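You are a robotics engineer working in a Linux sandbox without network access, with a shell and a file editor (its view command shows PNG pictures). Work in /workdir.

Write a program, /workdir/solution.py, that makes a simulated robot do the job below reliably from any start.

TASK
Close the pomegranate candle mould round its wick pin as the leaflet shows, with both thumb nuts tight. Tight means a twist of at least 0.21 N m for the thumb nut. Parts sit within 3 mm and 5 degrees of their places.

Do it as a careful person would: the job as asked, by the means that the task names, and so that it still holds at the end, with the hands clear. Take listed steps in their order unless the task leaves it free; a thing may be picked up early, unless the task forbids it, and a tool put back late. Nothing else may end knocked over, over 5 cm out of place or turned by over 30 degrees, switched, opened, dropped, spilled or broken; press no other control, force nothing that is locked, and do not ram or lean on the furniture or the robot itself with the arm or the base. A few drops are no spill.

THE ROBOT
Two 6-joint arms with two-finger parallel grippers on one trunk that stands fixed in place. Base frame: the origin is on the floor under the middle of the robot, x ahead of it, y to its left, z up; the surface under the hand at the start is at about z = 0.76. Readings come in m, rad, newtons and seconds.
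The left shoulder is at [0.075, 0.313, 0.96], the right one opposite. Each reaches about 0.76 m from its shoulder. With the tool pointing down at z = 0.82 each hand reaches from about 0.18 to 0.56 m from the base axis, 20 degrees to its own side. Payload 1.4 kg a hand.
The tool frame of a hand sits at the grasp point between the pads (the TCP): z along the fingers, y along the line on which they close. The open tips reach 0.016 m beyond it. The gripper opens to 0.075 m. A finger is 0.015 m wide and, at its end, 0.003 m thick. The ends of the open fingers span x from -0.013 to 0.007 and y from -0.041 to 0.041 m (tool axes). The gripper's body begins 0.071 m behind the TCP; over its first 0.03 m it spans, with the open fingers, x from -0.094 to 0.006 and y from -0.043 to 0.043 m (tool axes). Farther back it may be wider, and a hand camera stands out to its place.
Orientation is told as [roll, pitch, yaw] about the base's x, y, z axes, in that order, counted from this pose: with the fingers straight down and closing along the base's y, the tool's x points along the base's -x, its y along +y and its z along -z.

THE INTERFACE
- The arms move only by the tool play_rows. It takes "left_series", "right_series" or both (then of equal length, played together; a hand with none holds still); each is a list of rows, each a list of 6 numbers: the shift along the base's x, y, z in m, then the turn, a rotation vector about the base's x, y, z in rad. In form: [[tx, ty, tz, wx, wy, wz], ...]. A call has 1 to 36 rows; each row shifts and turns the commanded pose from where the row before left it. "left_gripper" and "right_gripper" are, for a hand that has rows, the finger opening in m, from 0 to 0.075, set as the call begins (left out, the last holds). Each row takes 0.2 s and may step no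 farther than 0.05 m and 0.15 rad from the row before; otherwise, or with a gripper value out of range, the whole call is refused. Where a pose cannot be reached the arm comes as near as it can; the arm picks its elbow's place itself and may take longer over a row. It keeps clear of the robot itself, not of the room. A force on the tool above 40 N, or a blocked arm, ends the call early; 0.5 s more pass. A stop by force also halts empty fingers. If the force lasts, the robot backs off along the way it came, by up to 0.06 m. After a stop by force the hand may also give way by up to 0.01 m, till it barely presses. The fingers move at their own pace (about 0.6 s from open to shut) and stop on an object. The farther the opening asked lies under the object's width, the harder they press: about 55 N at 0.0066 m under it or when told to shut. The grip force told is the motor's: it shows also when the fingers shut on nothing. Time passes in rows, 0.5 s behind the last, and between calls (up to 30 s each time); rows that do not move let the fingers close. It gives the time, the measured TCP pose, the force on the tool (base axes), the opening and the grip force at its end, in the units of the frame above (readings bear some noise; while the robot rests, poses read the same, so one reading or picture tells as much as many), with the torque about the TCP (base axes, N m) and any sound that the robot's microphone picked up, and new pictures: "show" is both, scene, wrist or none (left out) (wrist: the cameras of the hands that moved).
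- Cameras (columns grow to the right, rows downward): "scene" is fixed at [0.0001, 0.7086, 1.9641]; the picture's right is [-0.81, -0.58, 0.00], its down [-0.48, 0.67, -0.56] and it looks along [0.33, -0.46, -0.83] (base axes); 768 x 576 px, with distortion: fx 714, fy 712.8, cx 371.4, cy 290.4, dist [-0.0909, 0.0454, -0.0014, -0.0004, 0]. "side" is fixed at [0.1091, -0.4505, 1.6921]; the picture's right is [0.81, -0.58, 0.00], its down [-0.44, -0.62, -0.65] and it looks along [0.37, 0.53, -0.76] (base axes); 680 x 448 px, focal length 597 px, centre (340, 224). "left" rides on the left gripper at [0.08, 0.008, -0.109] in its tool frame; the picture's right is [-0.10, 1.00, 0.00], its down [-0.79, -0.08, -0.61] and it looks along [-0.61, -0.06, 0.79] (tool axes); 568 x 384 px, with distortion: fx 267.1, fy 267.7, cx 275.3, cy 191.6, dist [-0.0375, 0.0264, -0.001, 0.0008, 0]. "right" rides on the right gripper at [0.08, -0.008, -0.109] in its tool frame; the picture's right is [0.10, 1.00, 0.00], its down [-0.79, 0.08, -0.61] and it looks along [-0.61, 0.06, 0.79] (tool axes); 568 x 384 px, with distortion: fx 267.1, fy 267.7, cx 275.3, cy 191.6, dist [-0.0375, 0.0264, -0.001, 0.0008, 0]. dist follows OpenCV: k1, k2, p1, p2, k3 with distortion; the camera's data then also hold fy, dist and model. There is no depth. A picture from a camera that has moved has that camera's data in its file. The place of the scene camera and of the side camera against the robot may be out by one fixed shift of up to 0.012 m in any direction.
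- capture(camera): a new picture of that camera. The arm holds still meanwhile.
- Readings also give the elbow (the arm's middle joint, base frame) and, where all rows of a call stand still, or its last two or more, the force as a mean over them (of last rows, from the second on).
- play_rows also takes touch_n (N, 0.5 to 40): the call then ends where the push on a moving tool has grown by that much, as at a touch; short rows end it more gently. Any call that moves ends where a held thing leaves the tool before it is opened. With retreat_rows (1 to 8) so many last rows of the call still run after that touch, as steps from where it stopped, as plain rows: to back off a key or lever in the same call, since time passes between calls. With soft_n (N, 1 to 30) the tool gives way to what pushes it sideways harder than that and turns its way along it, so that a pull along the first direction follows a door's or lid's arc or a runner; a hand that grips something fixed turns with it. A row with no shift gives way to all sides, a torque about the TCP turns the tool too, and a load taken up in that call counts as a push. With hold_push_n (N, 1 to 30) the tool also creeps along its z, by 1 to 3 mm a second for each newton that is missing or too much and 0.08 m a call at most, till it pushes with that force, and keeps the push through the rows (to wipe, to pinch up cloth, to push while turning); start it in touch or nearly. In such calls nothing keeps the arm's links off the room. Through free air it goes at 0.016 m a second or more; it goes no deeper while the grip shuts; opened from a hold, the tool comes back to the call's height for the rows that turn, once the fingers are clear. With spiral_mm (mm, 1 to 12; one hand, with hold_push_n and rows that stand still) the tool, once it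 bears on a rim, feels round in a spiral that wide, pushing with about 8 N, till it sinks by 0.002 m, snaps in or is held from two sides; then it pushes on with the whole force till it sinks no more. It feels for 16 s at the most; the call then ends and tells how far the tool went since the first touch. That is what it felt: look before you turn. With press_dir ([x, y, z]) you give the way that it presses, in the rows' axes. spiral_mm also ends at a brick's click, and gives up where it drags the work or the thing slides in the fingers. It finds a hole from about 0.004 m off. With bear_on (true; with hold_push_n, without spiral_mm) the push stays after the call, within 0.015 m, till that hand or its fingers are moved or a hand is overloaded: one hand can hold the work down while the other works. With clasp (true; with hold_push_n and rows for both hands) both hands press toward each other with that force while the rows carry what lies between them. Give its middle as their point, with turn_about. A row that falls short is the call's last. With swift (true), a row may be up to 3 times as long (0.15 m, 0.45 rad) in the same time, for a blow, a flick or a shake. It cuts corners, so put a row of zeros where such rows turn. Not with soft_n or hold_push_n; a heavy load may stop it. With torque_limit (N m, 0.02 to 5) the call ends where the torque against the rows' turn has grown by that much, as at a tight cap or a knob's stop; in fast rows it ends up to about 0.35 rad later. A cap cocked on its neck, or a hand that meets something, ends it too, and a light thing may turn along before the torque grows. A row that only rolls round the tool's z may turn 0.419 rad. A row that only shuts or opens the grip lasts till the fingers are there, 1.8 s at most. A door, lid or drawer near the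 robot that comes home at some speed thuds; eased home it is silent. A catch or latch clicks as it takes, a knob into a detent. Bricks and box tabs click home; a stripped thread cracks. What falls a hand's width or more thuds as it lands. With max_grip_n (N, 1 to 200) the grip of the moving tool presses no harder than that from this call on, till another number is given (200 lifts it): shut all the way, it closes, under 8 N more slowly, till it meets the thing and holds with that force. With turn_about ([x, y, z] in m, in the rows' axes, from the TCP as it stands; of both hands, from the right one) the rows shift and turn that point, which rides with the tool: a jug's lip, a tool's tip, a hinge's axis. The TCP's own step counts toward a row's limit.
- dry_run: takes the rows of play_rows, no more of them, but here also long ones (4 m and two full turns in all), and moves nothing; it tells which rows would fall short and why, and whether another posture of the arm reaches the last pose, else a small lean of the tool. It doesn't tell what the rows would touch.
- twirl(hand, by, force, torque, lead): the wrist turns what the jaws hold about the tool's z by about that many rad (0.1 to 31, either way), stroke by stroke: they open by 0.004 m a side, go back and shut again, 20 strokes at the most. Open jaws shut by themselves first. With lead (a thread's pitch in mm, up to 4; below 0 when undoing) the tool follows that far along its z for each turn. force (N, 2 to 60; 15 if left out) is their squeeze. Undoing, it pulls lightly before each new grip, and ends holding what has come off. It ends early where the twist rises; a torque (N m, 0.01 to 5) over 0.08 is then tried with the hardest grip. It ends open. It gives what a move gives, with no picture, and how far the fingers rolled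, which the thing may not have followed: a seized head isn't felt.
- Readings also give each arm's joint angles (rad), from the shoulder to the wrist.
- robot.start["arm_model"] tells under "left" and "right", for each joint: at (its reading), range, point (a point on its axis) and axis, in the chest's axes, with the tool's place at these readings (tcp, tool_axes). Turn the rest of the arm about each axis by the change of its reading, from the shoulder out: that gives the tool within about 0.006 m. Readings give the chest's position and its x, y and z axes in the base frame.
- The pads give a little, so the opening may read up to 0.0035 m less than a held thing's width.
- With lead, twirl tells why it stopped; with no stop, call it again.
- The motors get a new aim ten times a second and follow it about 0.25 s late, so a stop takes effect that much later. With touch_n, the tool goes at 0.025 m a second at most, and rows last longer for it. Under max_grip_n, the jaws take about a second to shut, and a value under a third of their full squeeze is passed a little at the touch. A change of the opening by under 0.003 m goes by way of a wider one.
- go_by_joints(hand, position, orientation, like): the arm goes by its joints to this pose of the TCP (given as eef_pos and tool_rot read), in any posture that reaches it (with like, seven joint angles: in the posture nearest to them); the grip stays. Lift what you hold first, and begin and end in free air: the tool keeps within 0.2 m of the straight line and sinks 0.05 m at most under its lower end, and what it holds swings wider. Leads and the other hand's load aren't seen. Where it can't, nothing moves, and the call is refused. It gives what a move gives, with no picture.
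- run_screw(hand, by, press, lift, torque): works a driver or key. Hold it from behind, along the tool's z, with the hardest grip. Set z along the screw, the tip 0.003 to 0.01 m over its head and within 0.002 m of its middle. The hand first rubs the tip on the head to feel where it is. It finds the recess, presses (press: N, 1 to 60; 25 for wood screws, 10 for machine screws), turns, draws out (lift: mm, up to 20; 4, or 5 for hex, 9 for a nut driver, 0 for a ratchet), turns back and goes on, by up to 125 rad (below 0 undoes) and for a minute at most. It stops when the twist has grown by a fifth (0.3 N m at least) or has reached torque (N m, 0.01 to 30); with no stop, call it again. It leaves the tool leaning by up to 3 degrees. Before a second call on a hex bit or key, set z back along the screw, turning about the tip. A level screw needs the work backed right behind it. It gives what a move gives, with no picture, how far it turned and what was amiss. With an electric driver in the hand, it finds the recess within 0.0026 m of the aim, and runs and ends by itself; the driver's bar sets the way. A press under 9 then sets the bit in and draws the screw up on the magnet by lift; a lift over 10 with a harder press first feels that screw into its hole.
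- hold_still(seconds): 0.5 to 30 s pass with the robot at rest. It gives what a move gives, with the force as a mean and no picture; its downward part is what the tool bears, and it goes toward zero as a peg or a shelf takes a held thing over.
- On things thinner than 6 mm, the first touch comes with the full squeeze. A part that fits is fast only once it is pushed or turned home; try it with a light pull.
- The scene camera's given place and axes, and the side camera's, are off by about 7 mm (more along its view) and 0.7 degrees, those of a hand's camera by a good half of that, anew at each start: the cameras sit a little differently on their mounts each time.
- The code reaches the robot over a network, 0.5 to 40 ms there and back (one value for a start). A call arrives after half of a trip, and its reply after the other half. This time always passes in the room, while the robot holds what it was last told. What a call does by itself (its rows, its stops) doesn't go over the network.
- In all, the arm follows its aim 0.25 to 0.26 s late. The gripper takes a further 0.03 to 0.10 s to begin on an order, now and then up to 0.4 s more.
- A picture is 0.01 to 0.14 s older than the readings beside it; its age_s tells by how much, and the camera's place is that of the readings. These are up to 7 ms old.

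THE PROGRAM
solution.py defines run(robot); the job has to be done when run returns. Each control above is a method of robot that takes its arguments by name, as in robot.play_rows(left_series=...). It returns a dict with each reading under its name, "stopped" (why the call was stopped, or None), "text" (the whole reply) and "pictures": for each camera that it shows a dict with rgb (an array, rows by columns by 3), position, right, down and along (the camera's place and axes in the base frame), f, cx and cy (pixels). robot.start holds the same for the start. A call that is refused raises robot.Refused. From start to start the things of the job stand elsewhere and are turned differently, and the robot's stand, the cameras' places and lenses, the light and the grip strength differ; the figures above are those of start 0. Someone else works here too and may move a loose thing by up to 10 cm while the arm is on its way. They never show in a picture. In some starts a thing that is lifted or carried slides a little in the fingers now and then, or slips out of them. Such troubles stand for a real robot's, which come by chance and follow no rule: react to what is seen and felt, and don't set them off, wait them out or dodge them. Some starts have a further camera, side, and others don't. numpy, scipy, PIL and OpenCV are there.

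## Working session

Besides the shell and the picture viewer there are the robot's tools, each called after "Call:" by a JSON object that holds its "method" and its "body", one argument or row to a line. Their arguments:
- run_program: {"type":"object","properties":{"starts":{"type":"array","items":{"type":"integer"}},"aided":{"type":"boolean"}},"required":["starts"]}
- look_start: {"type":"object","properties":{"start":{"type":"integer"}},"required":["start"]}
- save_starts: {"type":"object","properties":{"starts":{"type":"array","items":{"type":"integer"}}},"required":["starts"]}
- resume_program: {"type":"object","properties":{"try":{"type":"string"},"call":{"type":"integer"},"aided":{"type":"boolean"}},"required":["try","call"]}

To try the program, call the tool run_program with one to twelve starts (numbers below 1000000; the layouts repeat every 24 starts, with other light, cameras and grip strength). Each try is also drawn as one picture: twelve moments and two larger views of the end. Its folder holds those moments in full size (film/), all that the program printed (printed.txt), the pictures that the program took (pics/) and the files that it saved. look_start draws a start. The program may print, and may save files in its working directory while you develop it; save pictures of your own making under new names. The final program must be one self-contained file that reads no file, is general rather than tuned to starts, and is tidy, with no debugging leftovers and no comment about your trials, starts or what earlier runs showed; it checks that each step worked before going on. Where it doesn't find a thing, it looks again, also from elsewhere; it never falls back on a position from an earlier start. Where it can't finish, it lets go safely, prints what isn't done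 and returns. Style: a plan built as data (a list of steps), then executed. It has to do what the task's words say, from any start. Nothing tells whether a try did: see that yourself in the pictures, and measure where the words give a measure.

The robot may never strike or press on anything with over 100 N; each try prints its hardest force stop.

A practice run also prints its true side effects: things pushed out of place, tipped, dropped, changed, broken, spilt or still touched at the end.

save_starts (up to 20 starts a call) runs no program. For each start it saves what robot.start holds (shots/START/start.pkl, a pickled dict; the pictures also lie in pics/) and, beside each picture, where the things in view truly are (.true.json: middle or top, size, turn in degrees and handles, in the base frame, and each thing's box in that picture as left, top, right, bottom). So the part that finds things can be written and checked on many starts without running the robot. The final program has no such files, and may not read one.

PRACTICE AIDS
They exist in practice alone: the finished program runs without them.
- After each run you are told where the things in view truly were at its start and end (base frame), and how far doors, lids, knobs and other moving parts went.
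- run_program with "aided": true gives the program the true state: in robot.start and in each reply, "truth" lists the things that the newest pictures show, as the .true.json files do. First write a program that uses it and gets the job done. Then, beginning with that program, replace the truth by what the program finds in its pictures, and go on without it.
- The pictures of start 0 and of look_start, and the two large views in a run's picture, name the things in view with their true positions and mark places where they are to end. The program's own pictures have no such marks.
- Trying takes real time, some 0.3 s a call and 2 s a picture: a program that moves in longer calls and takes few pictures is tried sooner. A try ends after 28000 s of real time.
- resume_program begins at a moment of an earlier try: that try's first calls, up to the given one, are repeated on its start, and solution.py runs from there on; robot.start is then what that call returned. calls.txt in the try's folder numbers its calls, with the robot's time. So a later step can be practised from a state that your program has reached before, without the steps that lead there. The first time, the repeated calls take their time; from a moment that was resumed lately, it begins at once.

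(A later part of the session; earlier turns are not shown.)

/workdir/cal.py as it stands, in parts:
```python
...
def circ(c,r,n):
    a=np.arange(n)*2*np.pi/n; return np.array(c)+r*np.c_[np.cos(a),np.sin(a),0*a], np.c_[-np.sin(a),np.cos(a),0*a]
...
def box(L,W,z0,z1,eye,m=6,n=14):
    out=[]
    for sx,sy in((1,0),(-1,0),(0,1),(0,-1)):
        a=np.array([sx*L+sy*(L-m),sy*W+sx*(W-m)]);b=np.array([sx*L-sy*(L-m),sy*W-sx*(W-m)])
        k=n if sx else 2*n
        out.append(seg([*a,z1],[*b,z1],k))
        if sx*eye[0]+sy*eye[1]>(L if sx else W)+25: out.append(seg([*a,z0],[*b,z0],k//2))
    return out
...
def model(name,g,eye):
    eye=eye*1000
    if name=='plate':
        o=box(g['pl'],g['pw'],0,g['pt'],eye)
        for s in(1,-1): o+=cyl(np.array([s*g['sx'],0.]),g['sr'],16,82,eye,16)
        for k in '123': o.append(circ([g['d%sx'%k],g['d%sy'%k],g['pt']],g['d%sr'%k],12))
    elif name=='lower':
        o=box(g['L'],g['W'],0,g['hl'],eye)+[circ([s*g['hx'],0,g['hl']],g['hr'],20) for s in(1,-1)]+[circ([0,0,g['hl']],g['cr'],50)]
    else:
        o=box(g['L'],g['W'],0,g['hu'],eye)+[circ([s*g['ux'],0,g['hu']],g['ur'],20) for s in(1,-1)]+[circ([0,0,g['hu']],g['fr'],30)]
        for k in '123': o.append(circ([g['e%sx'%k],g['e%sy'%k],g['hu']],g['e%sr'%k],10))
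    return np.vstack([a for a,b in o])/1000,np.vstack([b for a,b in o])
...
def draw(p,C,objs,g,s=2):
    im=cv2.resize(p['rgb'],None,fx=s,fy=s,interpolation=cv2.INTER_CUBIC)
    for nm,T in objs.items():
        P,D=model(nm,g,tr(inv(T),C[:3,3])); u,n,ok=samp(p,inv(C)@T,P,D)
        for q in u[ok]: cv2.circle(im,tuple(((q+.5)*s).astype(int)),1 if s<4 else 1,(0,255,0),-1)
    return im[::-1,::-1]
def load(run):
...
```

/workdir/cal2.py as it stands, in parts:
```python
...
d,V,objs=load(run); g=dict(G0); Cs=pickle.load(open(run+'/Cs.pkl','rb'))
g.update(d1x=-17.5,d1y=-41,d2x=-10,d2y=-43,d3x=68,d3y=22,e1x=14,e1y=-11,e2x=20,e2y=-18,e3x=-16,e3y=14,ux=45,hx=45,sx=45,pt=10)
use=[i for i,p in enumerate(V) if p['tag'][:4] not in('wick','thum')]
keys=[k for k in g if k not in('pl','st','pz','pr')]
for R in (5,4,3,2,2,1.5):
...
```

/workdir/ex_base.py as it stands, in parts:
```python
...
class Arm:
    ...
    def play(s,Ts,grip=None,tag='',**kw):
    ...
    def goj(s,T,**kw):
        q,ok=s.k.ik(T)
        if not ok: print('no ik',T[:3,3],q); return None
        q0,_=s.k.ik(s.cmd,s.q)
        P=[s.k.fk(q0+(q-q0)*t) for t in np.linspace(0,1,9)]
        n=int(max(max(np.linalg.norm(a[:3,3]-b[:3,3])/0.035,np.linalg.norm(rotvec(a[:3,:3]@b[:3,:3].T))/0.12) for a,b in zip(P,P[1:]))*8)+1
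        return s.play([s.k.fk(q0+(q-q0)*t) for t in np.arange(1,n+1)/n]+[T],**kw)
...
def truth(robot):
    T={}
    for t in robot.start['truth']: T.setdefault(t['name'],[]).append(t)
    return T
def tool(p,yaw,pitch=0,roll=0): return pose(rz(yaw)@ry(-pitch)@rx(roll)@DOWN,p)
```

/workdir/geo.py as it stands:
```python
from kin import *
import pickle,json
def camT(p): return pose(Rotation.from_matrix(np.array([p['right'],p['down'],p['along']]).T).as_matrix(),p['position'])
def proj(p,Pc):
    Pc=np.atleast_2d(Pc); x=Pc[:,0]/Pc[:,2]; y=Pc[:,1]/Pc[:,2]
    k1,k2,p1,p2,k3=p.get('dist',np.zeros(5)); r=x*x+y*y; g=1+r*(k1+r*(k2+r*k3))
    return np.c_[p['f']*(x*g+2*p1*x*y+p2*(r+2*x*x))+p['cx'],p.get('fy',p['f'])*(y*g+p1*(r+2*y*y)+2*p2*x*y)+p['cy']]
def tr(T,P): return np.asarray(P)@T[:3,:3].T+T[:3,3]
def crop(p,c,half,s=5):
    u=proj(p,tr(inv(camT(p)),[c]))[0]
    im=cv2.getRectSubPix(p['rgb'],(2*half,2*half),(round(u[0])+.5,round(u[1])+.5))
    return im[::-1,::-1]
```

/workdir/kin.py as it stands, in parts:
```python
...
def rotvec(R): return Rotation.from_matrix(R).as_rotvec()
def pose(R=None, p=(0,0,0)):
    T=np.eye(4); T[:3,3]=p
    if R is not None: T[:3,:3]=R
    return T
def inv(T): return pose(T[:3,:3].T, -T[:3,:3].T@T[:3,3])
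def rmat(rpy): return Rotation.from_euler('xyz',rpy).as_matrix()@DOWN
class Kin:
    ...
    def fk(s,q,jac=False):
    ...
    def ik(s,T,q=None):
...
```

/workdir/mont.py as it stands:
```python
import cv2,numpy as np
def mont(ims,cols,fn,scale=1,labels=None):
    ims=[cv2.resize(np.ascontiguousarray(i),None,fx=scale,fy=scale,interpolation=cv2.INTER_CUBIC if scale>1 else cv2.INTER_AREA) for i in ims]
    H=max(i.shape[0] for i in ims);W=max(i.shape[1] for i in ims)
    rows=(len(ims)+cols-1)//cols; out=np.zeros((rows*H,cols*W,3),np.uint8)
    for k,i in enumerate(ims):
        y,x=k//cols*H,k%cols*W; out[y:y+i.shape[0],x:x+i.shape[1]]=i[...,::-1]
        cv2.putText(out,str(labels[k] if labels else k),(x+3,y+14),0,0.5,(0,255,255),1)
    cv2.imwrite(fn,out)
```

View /workdir/v/a.png

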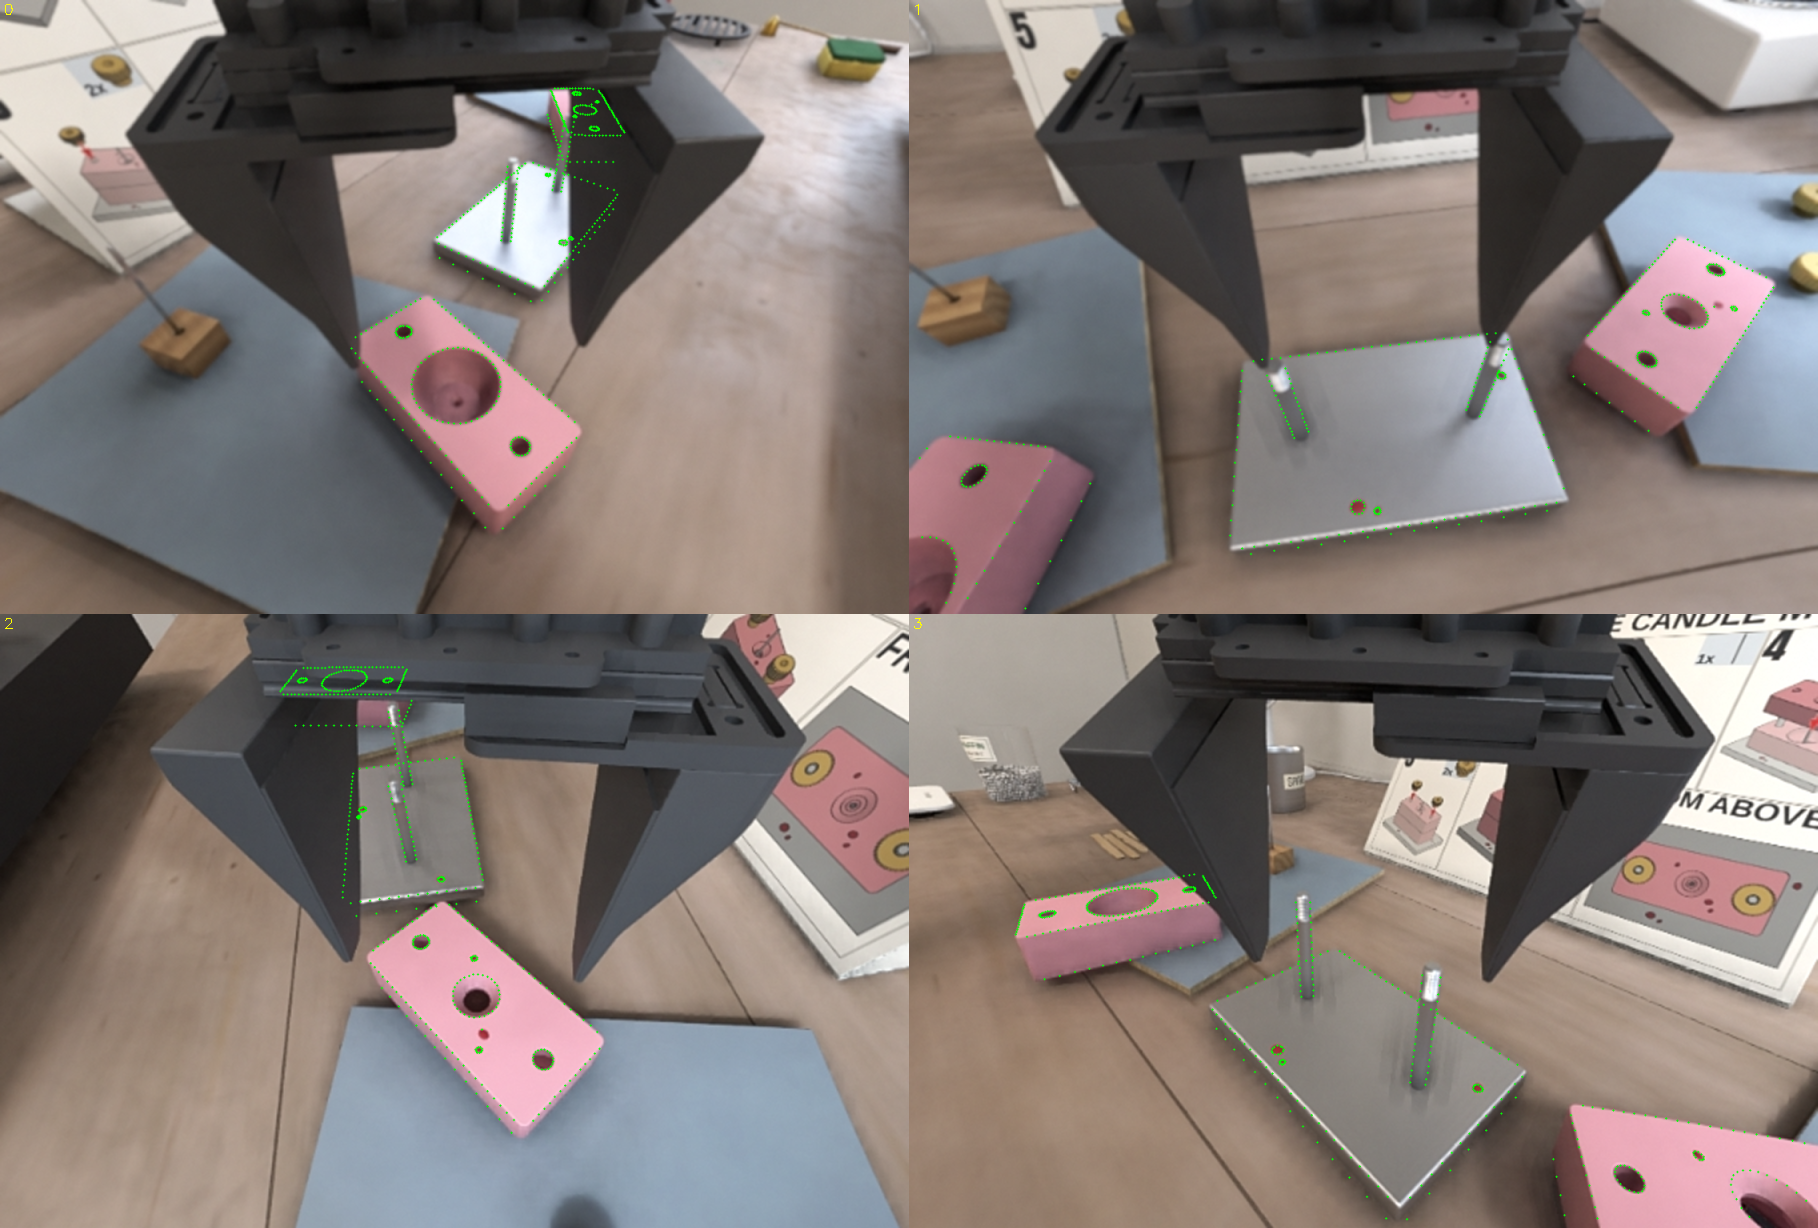

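```bash
cd /workdir; python3 - <<'E'
s=open('cal.py').read()
s=s.replace("o=box(g['pl'],g['pw'],0,g['pt'],eye)","o=box(g['pl'],g['pw'],0,g['pt'],eye*0)")
s=s.replace("        for k in '123': o.append(circ([g['d%sx'%k]","        for s in(1,-1):\n            P,D=circ([s*g['sx'],0,g['st']],g['tr'],16); k=(P[:,:2]-[s*g['sx'],0])@(eye[:2]-[s*g['sx'],0])<0; o.append((P[k],D[k]))\n        for k in '123': o.append(circ([g['d%sx'%k]")
s=s.replace("pz=10,","tr=3.4,pz=8,").replace("[circ([0,0,g['hl']],g['cr'],50)]","[circ([0,0,g['hl']],g['cr'],50)]+[circ([0,0,g['pz']],g['pr'],10)]*int(np.hypot(*eye[:2])<0.7*eye[2])")
open('cal.py','w').write(s)
s=open('cal2.py').read()
s=s.replace("g.update(d1x=-17.5,d1y=-41,d2x=-10,d2y=-43,d3x=68,d3y=22,e1x=14,e1y=-11,e2x=20,e2y=-18,e3x=-16,e3y=14,ux=45,hx=45,sx=45,pt=10)","g.update(d1x=-20,d1y=-39,d2x=-11,d2y=-42,d3x=68,d3y=20,e1x=17,e1y=-12,e2x=22,e2y=-19,e3x=-17,e3y=14,ux=46,hx=46,sx=46,pt=12,hr=4.6,ur=4.6,fr=12)")
s=s.replace("('pl','st','pz','pr')","('pl','pt','tr')")
open('cal2.py','w').write(s)
E
python3 cal2.py runs/005_start3 | tail -4
cat > cal3.py <<'E'
from cal import *
run=sys.argv[1]
d,V,objs=load(run); g,objs,Cs,use=pickle.load(open(run+'/ba.pkl','rb'))
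np.set_printoptions(precision=2,suppress=True,linewidth=200)
for h in('left','right'):
    K=Kin(d['start'],h); D=[]
    for i in use:
        p=V[i]
        if p['h']!=h: continue
        T=pose(rmat(p['r'][h+'_tool_rot']),p['r'][h+'_eef_pos']); X=inv(T)@camT(p); Tt=Cs[i]@inv(X)
        q=np.array(p['r'][h+'_joint angles'])[[0,1,3,4,5,6]]
        e=np.r_[(Tt[:3,3]-T[:3,3])*1000,np.degrees(rotvec(Tt[:3,:3]@T[:3,:3].T))]
        el=np.r_[T[:3,:3].T@e[:3],T[:3,:3].T@e[3:]]
        F,J=K.fk(q,True); dq=np.linalg.solve(J,np.r_[e[:3]/1000,np.radians(e[3:])])
        print(h[0],q,e,el,np.degrees(dq)); D.append((q,T,Tt,e,J))
    for mode in('off+mount','off+mount+sag'):
        A=[];b=[]
        for q,T,Tt,e,J in D:
            R=T[:3,:3]; M=np.zeros((6,6)); M[:3,:3]=R; M[3:,3:]=R
            cols=[J[:,:5],M,np.eye(6)[:,:3]]
            if 'sag' in mode: cols.append(J[:,1:5]*J[2,1:5]/0.3)
            W=np.array([1,1,1,.2,.2,.2])[:,None]
            A.append(np.hstack(cols)*W); b.append(np.r_[e[:3]/1000,np.radians(e[3:])]*W[:,0])
        A=np.vstack(A);b=np.concatenate(b); x=np.linalg.solve(A.T@A+1e-4*np.eye(A.shape[1]),A.T@b); r=(b-A@x).reshape(-1,6)
        print(mode,'dq',np.degrees(x[:5]),'mount',x[5:8]*1000,np.degrees(x[8:11]),'base',x[11:14]*1000,np.degrees(x[14:]),'rms',r[:,:3].std(0)*1000,np.degrees(r[:,3:].std(0)/.2))
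E
python3 cal3.py runs/005_start3
```

```text
1.5 0.15284283405473958 {'pl': 80.0, 'pw': 49.77, 'pt': 12.0, 'sx': 46.26, 'sr': 3.89, 'st': 83.87, 'L': 61.18, 'W': 29.04, 'hl': 32.97, 'hu': 29.36, 'hx': 46.16, 'hr': 4.57, 'cr': 23.0, 'fr': 12.26, 'ux': 46.2, 'ur': 4.72, 'd1x': -20.26, 'd1y': -38.92, 'd1r': 3.19, 'd2x': -11.3, 'd2y': -41.78, 'd2r': 1.47, 'd3x': 68.44, 'd3y': 20.49, 'd3r': 2.29, 'e1x': 18.16, 'e1y': -11.81, 'e1r': 2.42, 'e2x': 22.11, 'e2y': -18.85, 'e2r': 1.46, 'e3x': -17.12, 'e3y': 14.33, 'e3r': 1.67, 'tr': 3.4, 'pz': 11.66, 'pr': 1.64}
plate [0.455 0.069 0.76 ] [ -0.  -0. -92.]
lower [0.40531758 0.26580644 0.76853482] [  0.2723117   -0.18060486 -15.72308781]
upper [ 0.48231292 -0.10671093  0.76818066] [ 1.19061018e-02 -1.67881780e-01 -5.61840444e+01]
l [ 0.1   0.31  1.81  0.96  1.51 -0.77] [-2.57  0.18 -0.13 -0.88  0.61 -2.21] [ 1.8  -1.84 -0.02  1.22 -0.28  2.11] [-0.31 -0.21  0.27  0.6  -1.09 -2.46]
l [ 0.    0.11  2.01  0.84  1.43 -0.66] [-3.53 -1.18 -1.08 -0.4   0.38 -2.32] [ 2.22 -3.12  0.58  1.07  0.05  2.13] [ 0.02 -0.28  0.53  0.44 -0.81 -2.2 ]
l [ 0.12  0.34  1.69  1.09  1.56 -0.56] [-2.39 -0.29  0.31 -0.81  0.57 -2.21] [ 1.66 -1.73 -0.34  1.03 -0.07  2.19] [-0.11 -0.27  0.28  0.49 -0.91 -2.3 ]
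l [0.1  0.48 1.63 1.06 1.57 0.03] [-3.07 -0.5   0.85 -0.67  0.69 -2.41] [ 3.05 -0.69 -0.79  0.67  0.65  2.43] [ 0.1  -0.09  0.07  0.65 -0.69 -2.33]
l [0.27 0.09 2.08 0.77 1.82 0.85] [-5.69  1.07 -2.12  0.57  2.11 -2.25] [ 4.51  4.14  0.73 -0.87  1.4   2.67] [ 0.03  0.64 -0.36  1.35 -0.48 -2.23]
l [-0.12  0.23  1.93  0.91  1.24 -1.34] [-1.5  -2.17 -0.24 -1.14 -0.23 -1.98] [-1.38 -2.13  0.74  0.82 -1.16  1.81] [-0.29 -0.11  0.25  0.52 -1.34 -2.29]
l [ 0.34  0.65  1.23  1.2   1.21 -1.41] [ 2.71  5.51  0.71 -0.79  0.98 -1.85] [ 5.28  1.63 -2.78  1.42 -0.95  1.45] [-1.23  1.44 -2.47  2.83 -1.23 -3.23]
l [0.74 0.45 1.68 0.74 2.01 0.99] [-2.67  6.75 -4.6   2.34  2.21 -2.11] [ 2.68  7.21  3.83 -1.51  1.37  3.27] [-0.47  1.03 -0.82  1.81 -0.44 -2.82]
l [0.5  0.91 0.9  1.3  1.59 0.47] [-0.72  4.8   0.37  0.58  1.17 -2.13] [ 0.84  4.78 -0.38 -0.47  1.18  2.15] [-0.33  1.11 -1.95  2.09 -0.13 -2.45]
l [ 0.56  0.8   1.09  1.23  1.49 -1.25] [ 2.96  4.85 -0.33  0.14  1.56 -2.19] [ 5.43  1.7  -0.13  1.72 -0.23  2.05] [-0.92  1.47 -2.53  2.71 -0.77 -3.09]
l [0.6  0.53 1.56 0.77 1.78 0.62] [-2.47  6.34 -3.43  1.62  1.72 -2.25] [ 3.18  6.45  2.51 -0.84  1.63  2.7 ] [-0.44  0.84 -0.74  1.67 -0.38 -2.75]
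l [0.67 0.55 1.42 1.   1.87 1.07] [-2.83  5.43 -2.78  1.75  2.09 -2.17] [ 1.28  6.13  2.47 -1.57  1.2   2.87] [-0.35  1.12 -1.28  2.1  -0.35 -2.62]
l [ 0.53  0.76  1.05  1.29  1.5  -1.1 ] [ 1.42  2.97  1.08  0.17  1.23 -2.43] [ 2.96  1.23 -1.32  1.43  0.08  2.32] [-0.52  1.11 -2.16  2.41 -0.6  -2.94]
l [0.49 0.99 0.75 1.4  1.56 0.47] [-1.71  2.95  0.52  0.3   1.17 -2.42] [ 1.78  2.91 -0.51 -0.29  1.18  2.41] [-0.11  1.28 -2.32  2.22 -0.28 -2.53]
l [ 0.5   0.46  1.67  0.66  1.49 -0.22] [-1.13  6.71 -3.22  0.9   0.62 -2.06] [6.12 4.24 1.15 0.49 1.06 2.02] [-0.64  0.22  0.24  0.73 -0.46 -2.71]
l [0.59 0.26 1.93 0.48 1.7  0.26] [-2.13  6.71 -4.56  1.75  1.17 -2.28] [ 5.68  5.78  2.17 -0.12  1.65  2.63] [-0.56  0.54 -0.06  1.1  -0.56 -2.93]
l [ 0.52  0.66  1.34  0.94  1.5  -0.35] [-1.25  5.17 -1.16  0.47  0.79 -2.27] [4.91 2.34 0.12 0.79 0.85 2.16] [-0.46  0.13  0.02  0.96 -0.55 -2.69]
l [ 0.53  0.74  1.14  1.15  1.51 -0.48] [ 0.47  5.87 -0.81  0.21  0.99 -2.1 ] [4.79 3.53 0.21 0.98 0.7  2.  ] [-0.69  0.38 -0.44  1.18 -0.62 -2.74]
off+mount dq [-0.43 -0.48  1.36  0.81 -0.91] mount [ 1.26  1.8  -3.16] [-0.44 -0.47  2.71] base [ 7.65 -2.29 -1.06] [] rms [0.65 0.98 0.96] [0.25 0.28 0.12]
off+mount+sag dq [-0.52 -2.91  1.39  2.28 -0.81] mount [ 1.77  2.08 -2.08] [-0.3  -0.4   2.78] base [ 8.77 -4.06 -8.41] [-1.23  0.9  -2.39 -0.5 ] rms [0.65 0.89 0.8 ] [0.19 0.15 0.12]
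r [ 0.32  0.5   1.54  0.87  1.35 -0.76] [-0.4  -8.3  -3.93 -0.45  3.2  -0.28] [ 8.42 -3.4   1.4  -2.43  1.85  1.08] [-1.33  2.49 -3.16  4.04 -0.8  -0.91]
r [ 0.48  0.92  0.84  1.38  1.58 -0.85] [ 1.46 -8.41 -2.83 -0.74  3.01 -0.56] [ 7.81 -3.4   2.88 -2.75  1.43  0.54] [-1.25  3.9  -6.25  5.36 -0.73 -0.7 ]
r [ 0.37  0.67  1.22  1.16  1.43 -0.94] [ 0.12 -9.11 -3.79 -0.71  3.21 -0.54] [ 9.3  -2.42  2.25 -2.79  1.49  1.03] [-1.31  2.94 -4.    4.4  -0.56 -0.72]
r [0.47 0.63 1.3  1.07 1.66 0.52] [ -0.71 -11.21  -3.13  -0.53   2.56  -0.57] [  0.59 -11.22   3.14   0.77   2.53   0.43] [-1.56  1.31 -1.35  2.49 -0.82 -0.88]
r [ 0.43  0.8   1.02  1.29  1.5  -1.3 ] [ 0.57 -7.15 -3.19 -1.01  3.22 -0.4 ] [ 7.38  0.59  2.61 -3.29  0.49  0.66] [-0.99  3.7  -5.74  5.43 -0.44 -0.59]
r [0.4  0.85 0.98 1.29 1.6  1.17] [-1.76 -7.59 -2.1  -0.78  1.91 -0.46] [-3.98 -6.66  2.21  1.9   0.82  0.4 ] [-0.79  1.25 -1.64  2.44 -0.03 -0.33]
r [0.93 0.53 1.55 0.64 1.93 0.64] [  2.15 -14.27  -9.28  -1.98   2.08   0.13] [  5.59 -14.35   7.55   1.22   2.43  -0.92] [-1.57  0.49  0.64  1.19 -1.14 -1.44]
r [0.77 0.6  1.44 0.64 1.62 0.08] [  2.25 -13.48  -8.16  -1.64   2.48  -0.06] [  9.65 -11.89   4.35  -0.22   2.96   0.16] [-1.64  1.19 -0.82  2.5  -1.19 -1.17]
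r [ 0.72  0.98  0.76  1.14  1.41 -0.57] [ 2.69 -7.63 -5.91 -2.36  3.29 -0.13] [ 8.12 -4.53  3.72 -2.42  3.14  0.85] [ -0.97   6.12 -10.53   8.56  -0.58  -0.73]
r [ 0.59  0.57  1.52  0.6   1.22 -0.63] [ 3.98 -2.56 -2.17 -4.45  3.89 -0.06] [ 2.36 -4.51  1.08 -2.15  5.32  1.41] [ 0.    5.1  -9.51 10.35  1.38 -0.64]
r [ 0.65  0.7   1.2   0.9   1.33 -0.61] [ 3.6  -6.5  -3.33 -3.2   3.47 -0.18] [ 6.19 -5.21  0.96 -2.21  4.02  1.15] [-0.74  4.93 -8.42  8.36  0.23 -0.69]
r [0.83 0.82 0.98 1.08 1.78 0.65] [  2.13 -13.94  -6.39  -1.66   2.11  -0.37] [  2.18 -14.12   5.97   1.36   2.34  -0.08] [-1.44  0.67 -0.05  1.84 -0.71 -0.94]
r [ 0.52  0.84  0.98  1.12  1.07 -1.18] [-2.81 -0.22 -1.39 -3.92  1.65 -0.24] [ 0.45  2.8   1.34 -1.9   3.56  1.38] [ 1.03  3.48 -6.71  6.22  2.77  0.85]
r [0.83 0.96 0.7  1.27 1.78 0.81] [  1.88 -14.06  -6.1   -1.65   2.    -0.4 ] [ -0.11 -14.07   6.36   1.7    2.    -0.09] [-1.37  0.42  0.41  1.54 -0.55 -0.89]
r [ 0.68  0.93  0.89  1.07  1.31 -0.79] [ 1.04 -6.21 -6.15 -2.52  3.03 -0.12] [ 7.91 -1.45  3.58 -2.63  2.72  1.12] [-0.6   4.92 -8.14  7.29 -0.06 -0.5 ]
r [0.81 0.79 1.11 0.91 1.76 0.49] [  2.55 -14.7   -7.93  -1.72   2.37  -0.32] [  4.53 -14.79   6.79   1.02   2.76  -0.07] [-1.6   1.   -0.41  2.09 -0.92 -1.06]
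r [0.76 0.9  0.79 1.22 1.59 0.05] [  1.27 -12.14  -5.15  -1.72   2.52  -0.29] [  7.97 -10.03   3.38  -0.26   3.03   0.35] [-1.29  2.   -2.64  3.64 -0.71 -0.86]
r [0.77 0.86 0.99 0.98 1.63 0.17] [ -0.03 -10.08  -7.98  -1.88   1.84  -0.92] [ 7.8  -8.35  5.91  0.8   2.57  0.71] [-0.8   1.39 -1.    2.24  0.11  0.1 ]
off+mount dq [0.66 0.66 1.15 1.01 0.41] mount [ 1.3  -2.84 12.43] [-0.54  0.44  1.07] base [ 8.73 -6.91 18.36] [] rms [1.6  1.47 1.98] [0.87 0.48 0.19]
off+mount+sag dq [0.4  0.85 0.03 0.87 0.42] mount [ 4.28 -3.03 24.74] [-0.65  0.35  0.82] base [ 6.11 -5.96 31.57] [-0.06 -0.79 -3.91 -7.21] rms [1.64 1.4  2.  ] [0.52 0.5  0.21]
```

```bash
cd /workdir; python3 - <<'E'
from cal import *
run='runs/005_start3'
d,V,objs=load(run); g,objs,Cs,use=pickle.load(open(run+'/ba.pkl','rb'))
mont([draw(V[i],Cs[i],objs,g,4)[400:1400,750:1550] for i in (38,39,40,42,44,47)],3,'v/a.png',.7)
E
```

```text
(no output)
```

View /workdir/v/a.png

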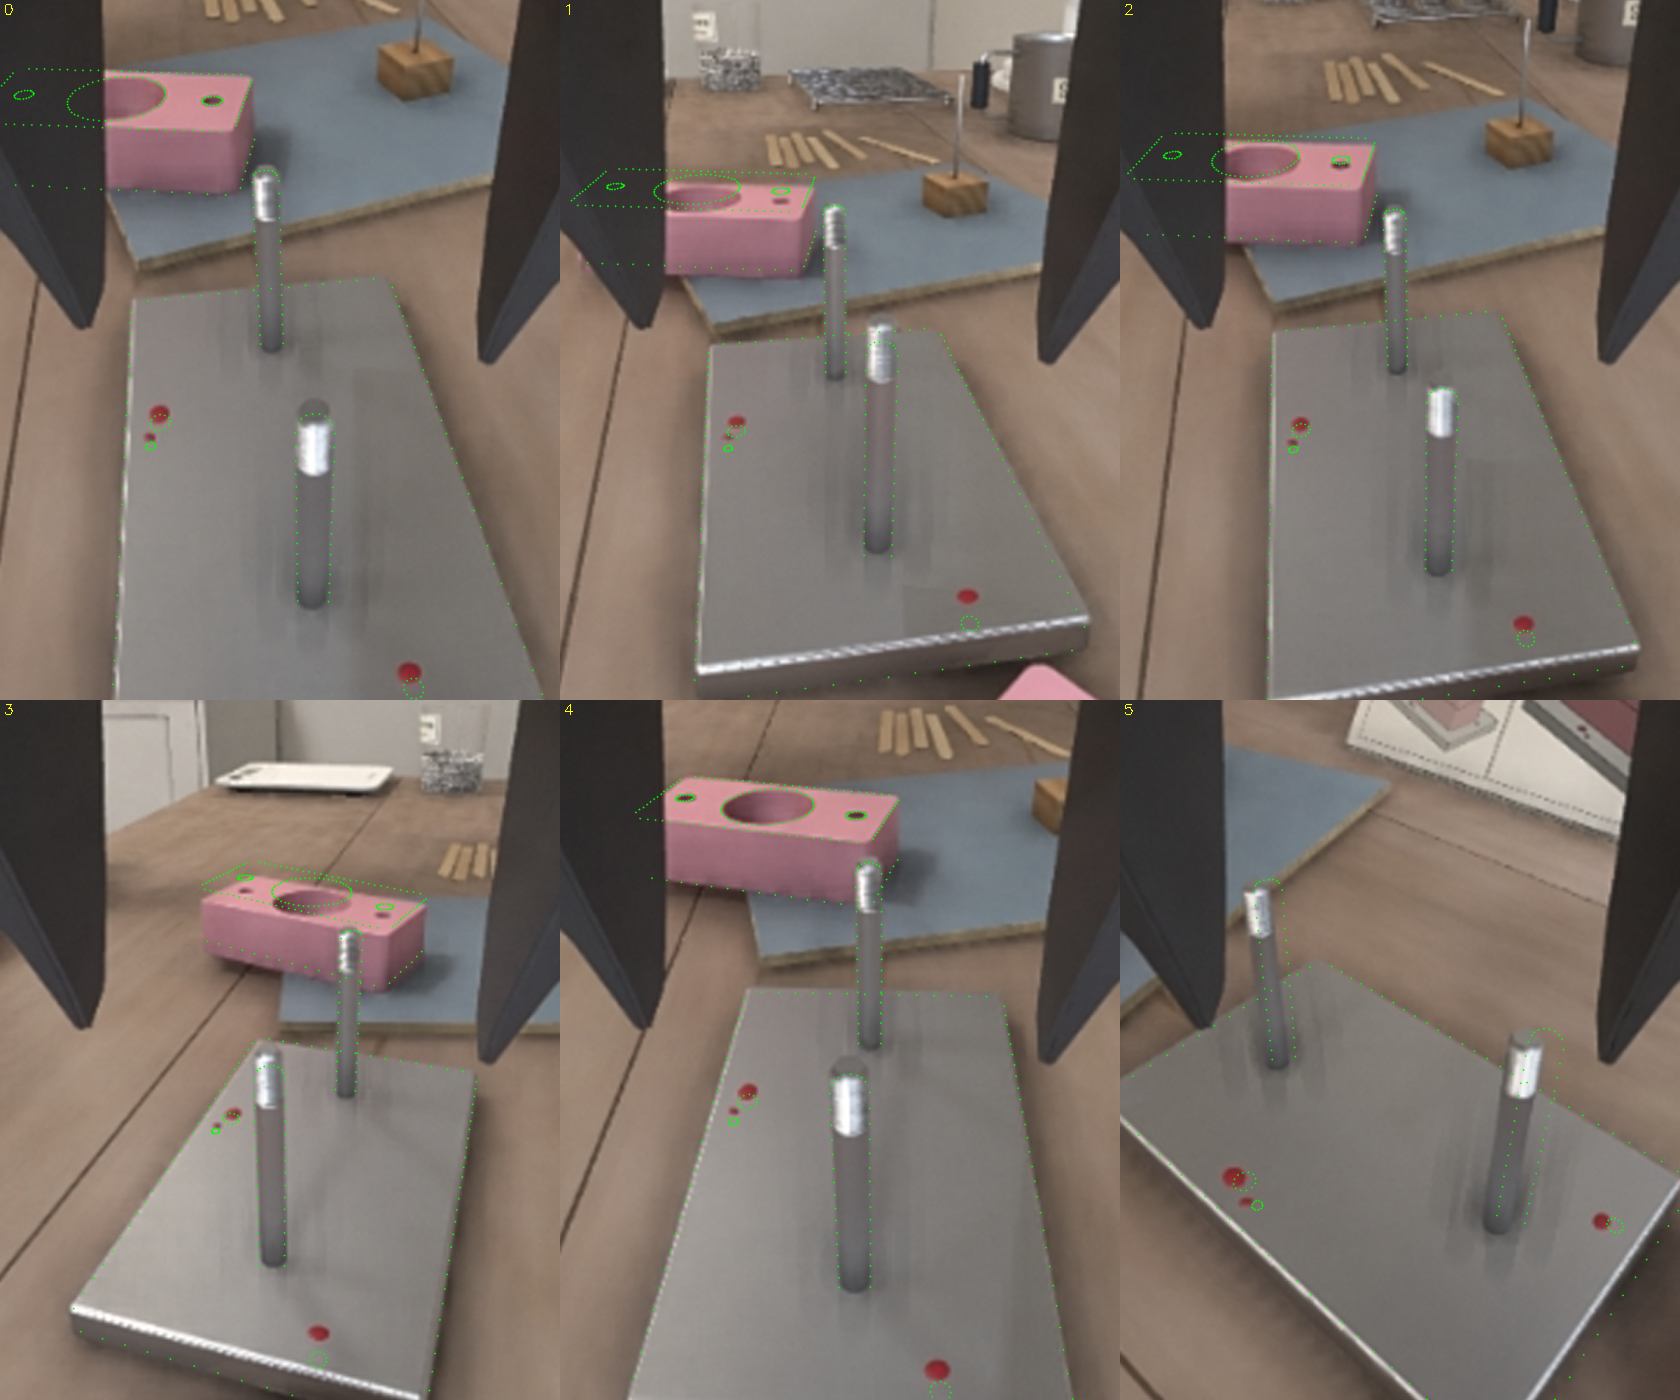

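```bash
cd /workdir
cat > ex1.py <<'E'
def run(robot):
    log=[]; A={h:Arm(robot,h,log) for h in('left','right')}; T=truth(robot)
    rng=np.random.default_rng(int(robot.start['left_eef_pos'][0]*1e4))
    try:
      for h,sg in(('left',1),('right',-1)):
        A[h].goj(tool([0.33,0.33*sg,1.0],0,0.2),show='wrist',tag='over')
      for h,sg,names in(('left',1,[('mould clamp plate',0,6),('lower mould half',0,3),('wick pin',0,2)]),('right',-1,[('mould clamp plate',0,6),('upper mould half',0,3),('thumb nut',0,2),('thumb nut',1,2)])):
        a=A[h]; home=a.cmd.copy()
        a.goj(tool([0.33,0.12*sg,1.0],-0.2*sg,0.2),show='wrist',tag='over')
        for w in(0.05,0.025,0.0,0.075):
            a.play([a.cmd]*3,grip=w,show='wrist',tag='grip')
        for n,i,cnt in names:
            if len(T.get(n,[]))<=i: continue
            c=np.array(T[n][i]['centre']); k=0
            az=np.arctan2(*(c-a.k.pt[0])[[1,0]])
            for it in range(300):
                if k>=cnt: break
                R=tool([0,0,0],az+rng.uniform(-1.3,1.3),rng.uniform(-0.1,0.5))[:3,:3]
                d=rng.uniform(0.17,0.26) if 'mould' in n else rng.uniform(0.14,0.2)
                view=R@np.array([-0.42,0,0.91])
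                p=c-view*d-R@np.array([0.08,0,-0.109])
                if p[2]<(0.84 if 'nut' in n else 0.885) or not a.k.ik(pose(R,p))[1]: continue
                if 'nut' in n and k==0: a.goj(pose(R,p+[0,0,0.04]))
                a.goj(pose(R,p),show='wrist',tag=n); k+=1
        a.goj(home)
    finally:
        pickle.dump(dict(start=robot.start,log=log),open('log.pkl','wb'))
E
cat kin.py ex_base.py ex1.py > solution.py
```

```text
(no output)
```

Call:
{"method": "run_program", "body": {
  "starts": [5,11,13,16],
  "aided": true
}}

```text
start 5: the program ran to its end; ended at 68 s after 36 calls; force stops 0; side effects: none; picture: runs/006_start5/film.png
truly, at the start (base frame, m): mould clamp plate middle [0.43, 0.063, 0.803], turned -170.0 degrees; lower mould half middle [0.546, 0.326, 0.786], turned -88.0 degrees; wick pin middle [0.57, 0.244, 0.816], turned -90.0 degrees; upper mould half middle [0.624, -0.333, 0.784], turned -125.0 degrees; thumb nut middle [0.55, -0.303, 0.778], turned -86.0 degrees; thumb nut middle [0.65, -0.17, 0.778], turned -77.0 degrees; sponge middle [0.225, -0.63, 0.776]; lower mould board middle [0.509, 0.243, 0.775], turned -90.0 degrees; trivet middle [0.45, -0.71, 0.769], turned -85.0 degrees; candle snuffer middle [0.257, -0.77, 0.775], turned 174.0 degrees; upper mould board middle [0.527, -0.245, 0.764], turned -93.0 degrees; steel wax pitcher middle [0.613, -0.526, 0.808], turned 60.0 degrees; craft stick middle [0.483, 0.474, 0.761], turned -92.0 degrees; craft stick middle [0.47, 0.485, 0.761], turned -92.0 degrees
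truly, at the end (base frame, m): mould clamp plate middle [0.43, 0.063, 0.803], turned -170.0 degrees; lower mould half middle [0.546, 0.326, 0.786], turned -88.0 degrees; wick pin middle [0.57, 0.244, 0.816], turned -90.0 degrees; upper mould half middle [0.624, -0.333, 0.784], turned -125.0 degrees; thumb nut middle [0.55, -0.303, 0.778], turned -86.0 degrees; thumb nut middle [0.65, -0.17, 0.778], turned -77.0 degrees; lower mould board middle [0.509, 0.243, 0.775], turned -90.0 degrees; craft stick middle [0.47, 0.485, 0.761], turned -92.0 degrees; craft stick middle [0.483, 0.474, 0.761], turned -92.0 degrees; upper mould board middle [0.527, -0.245, 0.764], turned -93.0 degrees; craft stick middle [0.512, 0.469, 0.761], turned -88.0 degrees; craft stick middle [0.497, 0.491, 0.761], turned -90.0 degrees; craft stick middle [0.537, 0.497, 0.761], turned -81.0 degrees; craft stick middle [0.582, 0.465, 0.761], turned -66.0 degrees; sponge middle [0.225, -0.63, 0.776]; steel wax pitcher middle [0.613, -0.526, 0.808], turned 60.0 degrees
truly, parts that move: left hot plate heat dial turns from 210 (shut) to 0 (open) degrees: 210 at the start, 210 to 210 on the way, 210 at the end
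no ik [ 0.61734922 -0.16673127  0.88288994] [0.250849   1.28734642 0.18060567 1.28069751 1.70982464 0.32271418]

start 11: the program ran to its end; ended at 86 s after 39 calls; force stops 0; side effects: none; picture: runs/006_start11/film.png
truly, at the start (base frame, m): mould clamp plate middle [0.444, -0.097, 0.803], turned -71.0 degrees; lower mould half middle [0.415, 0.224, 0.786], turned -38.0 degrees; wick pin middle [0.573, 0.143, 0.816], turned -99.0 degrees; upper mould half middle [0.388, -0.255, 0.783], turned -12.0 degrees; thumb nut middle [0.526, -0.223, 0.772], turned 58.0 degrees; thumb nut middle [0.505, -0.428, 0.778], turned -55.0 degrees; lower mould board middle [0.513, 0.152, 0.775], turned -99.0 degrees; upper mould board middle [0.51, -0.34, 0.764], turned -90.0 degrees; craft stick middle [0.483, 0.374, 0.761], turned -92.0 degrees; craft stick middle [0.47, 0.385, 0.761], turned -92.0 degrees
truly, at the end (base frame, m): mould clamp plate middle [0.444, -0.097, 0.803], turned -71.0 degrees; lower mould half middle [0.415, 0.224, 0.786], turned -38.0 degrees; wick pin middle [0.573, 0.143, 0.816], turned -99.0 degrees; upper mould half middle [0.388, -0.255, 0.783], turned -12.0 degrees; thumb nut middle [0.526, -0.223, 0.772], turned 58.0 degrees; thumb nut middle [0.505, -0.428, 0.778], turned -55.0 degrees; craft stick middle [0.47, 0.385, 0.761], turned -92.0 degrees; craft stick middle [0.483, 0.374, 0.761], turned -92.0 degrees; upper mould board middle [0.51, -0.34, 0.764], turned -90.0 degrees; craft stick middle [0.497, 0.391, 0.761], turned -90.0 degrees; craft stick middle [0.512, 0.369, 0.761], turned -88.0 degrees; craft stick middle [0.537, 0.397, 0.761], turned -81.0 degrees; lower mould board middle [0.513,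 0.152, 0.775], turned -99.0 degrees; craft stick middle [0.582, 0.365, 0.761], turned -66.0 degrees; kitchen scale tare button middle [0.164, 0.675, 0.779], slid to -0.0 (shut 0.0, open 0.002)
truly, parts that move: kitchen scale tare button slides from 0 (shut) to 2 (open) mm: -0 at the start, -0 to -0 on the way, -0 at the end; left hot plate heat dial turns from 210 (shut) to 0 (open) degrees: 210 at the start, 210 to 210 on the way, 210 at the end; right hot plate heat dial turns from 210 (shut) to 0 (open) degrees: 210 at the start, 210 to 210 on the way, 210 at the end

start 13: the program ran to its end; ended at 68 s after 33 calls; force stops 0; side effects: none; picture: runs/006_start13/film.png
truly, at the start (base frame, m): mould clamp plate middle [0.436, 0.099, 0.803], turned -87.0 degrees; lower mould half middle [0.372, 0.348, 0.785], turned 125.0 degrees; wick pin middle [0.571, 0.306, 0.816], turned -91.0 degrees; upper mould half middle [0.421, -0.183, 0.784], turned 90.0 degrees; thumb nut middle [0.604, -0.258, 0.769], turned -42.0 degrees; thumb nut middle [0.638, -0.175, 0.778], turned 65.0 degrees; sponge middle [0.225, -0.53, 0.776]; candle snuffer middle [0.258, -0.67, 0.775], turned 174.0 degrees; trivet middle [0.45, -0.61, 0.769], turned -85.0 degrees; lower mould board middle [0.51, 0.306, 0.775], turned -91.0 degrees; steel wax pitcher middle [0.613, -0.426, 0.808], turned 60.0 degrees; upper mould board middle [0.514, -0.121, 0.764], turned -85.0 degrees; steel wax pitcher middle [0.599, -0.637, 0.808], turned 30.0 degrees
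truly, at the end (base frame, m): mould clamp plate middle [0.436, 0.099, 0.803], turned -87.0 degrees; lower mould half middle [0.372, 0.348, 0.785], turned 125.0 degrees; wick pin middle [0.571, 0.306, 0.816], turned -91.0 degrees; upper mould half middle [0.421, -0.183, 0.784], turned 90.0 degrees; thumb nut middle [0.604, -0.258, 0.769], turned -42.0 degrees; thumb nut middle [0.638, -0.175, 0.778], turned 65.0 degrees; lower mould board middle [0.51, 0.306, 0.775], turned -91.0 degrees; sponge middle [0.225, -0.53, 0.776]; steel wax pitcher middle [0.613, -0.426, 0.808], turned 60.0 degrees; upper mould board middle [0.514, -0.121, 0.764], turned -85.0 degrees; craft stick middle [0.482, 0.574, 0.761], turned -91.0 degrees; craft stick middle [0.47, 0.585, 0.761], turned -92.0 degrees; trivet middle [0.45, -0.61, 0.769], turned -85.0 degrees; craft stick middle [0.512, 0.569, 0.761], turned -88.0 degrees; craft stick middle [0.497, 0.591, 0.761], turned -90.0 degrees; craft stick middle [0.537, 0.597, 0.761], turned -81.0 degrees
truly, parts that move: left hot plate heat dial turns from 210 (shut) to 0 (open) degrees: 210 at the start, 210 to 210 on the way, 210 at the end
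no ik [ 0.60912827 -0.17365929  0.88225863] [0.23659977 1.21944113 0.31267157 1.24049895 1.67528046 0.26337255]

start 16: the program ran to its end; ended at 79 s after 36 calls; force stops 0; side effects: none; picture: runs/006_start16/film.png
truly, at the start (base frame, m): mould clamp plate middle [0.445, 0.031, 0.803], turned -108.0 degrees; lower mould half middle [0.44, 0.33, 0.786], turned 139.0 degrees; wick pin middle [0.558, 0.258, 0.816], turned -90.0 degrees; upper mould half middle [0.385, -0.173, 0.783], turned 158.0 degrees; thumb nut middle [0.615, -0.065, 0.769], turned 23.0 degrees; thumb nut middle [0.557, -0.286, 0.778], turned -76.0 degrees; sponge middle [0.225, -0.63, 0.776]; lower mould board middle [0.497, 0.258, 0.775], turned -90.0 degrees; upper mould board middle [0.519, -0.251, 0.764], turned -92.0 degrees; trivet middle [0.45, -0.71, 0.769], turned -85.0 degrees; steel wax pitcher middle [0.613, -0.526, 0.808], turned 60.0 degrees; candle snuffer middle [0.257, -0.77, 0.775], turned 174.0 degrees; craft stick middle [0.483, 0.474, 0.761], turned -92.0 degrees; craft stick middle [0.47, 0.485, 0.761], turned -92.0 degrees
truly, at the end (base frame, m): mould clamp plate middle [0.445, 0.031, 0.803], turned -108.0 degrees; lower mould half middle [0.44, 0.33, 0.786], turned 139.0 degrees; wick pin middle [0.558, 0.258, 0.816], turned -90.0 degrees; upper mould half middle [0.385, -0.173, 0.783], turned 158.0 degrees; thumb nut middle [0.615, -0.065, 0.769], turned 23.0 degrees; thumb nut middle [0.601, -0.251, 0.778], turned -75.0 degrees; lower mould board middle [0.497, 0.258, 0.775], turned -90.0 degrees; upper mould board middle [0.519, -0.251, 0.764], turned -92.0 degrees; craft stick middle [0.47, 0.485, 0.761], turned -92.0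 degrees; craft stick middle [0.483, 0.474, 0.761], turned -92.0 degrees; craft stick middle [0.512, 0.469, 0.761], turned -88.0 degrees; craft stick middle [0.497, 0.491, 0.761], turned -90.0 degrees; craft stick middle [0.537, 0.497, 0.761], turned -81.0 degrees; craft stick middle [0.582, 0.465, 0.761], turned -66.0 degrees; sponge middle [0.225, -0.63, 0.776]; steel wax pitcher middle [0.613, -0.526, 0.808], turned 60.0 degrees
truly, parts that move: left hot plate heat dial turns from 210 (shut) to 0 (open) degrees: 210 at the start, 210 to 210 on the way, 210 at the end
no ik [ 0.55451792 -0.28980675  0.88036767] [ 0.06814633  1.17357188  0.39024026  1.52594524  1.50207849 -0.92316867]
```

```bash
cd /workdir; cat > data.py <<'E'
import pickle,numpy as np
def views(run):
    d=pickle.load(open('runs/'+run+'/log.pkl','rb')); V=[]
    for l in d['log']:
        if l['r'].get('pictures'):
            p=l['r']['pictures'][l['h']]; p['h']=l['h']; p['tag']=l['tag']; p['r']=l['r']; V.append(p)
    return d['start'],V
E
python3 - <<'E'
from data import *
from mont import *
ims=[]
for s in (5,11,13,16):
    st,V=views(f'006_start{s}')
    ims+=[p['rgb'][::-1,::-1] for p in V if p['tag']=='over']
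mont(ims,4,'v/a.png',.8)
st,V=views('006_start16')
mont([p['rgb'][::-1,::-1][:260,60:520] for p in V if p['tag']=='grip'][:4],2,'v/b.png',2)
print([ (p['r']['left_grip_width'],p['r']['left_finger_force']) for p in V if p['tag']=='grip'][:4])
E
```

```text
[(0.0502, 0.1), (0.025, 0.0), (0.0001, 41.4), (0.0749, 0.1)]
```

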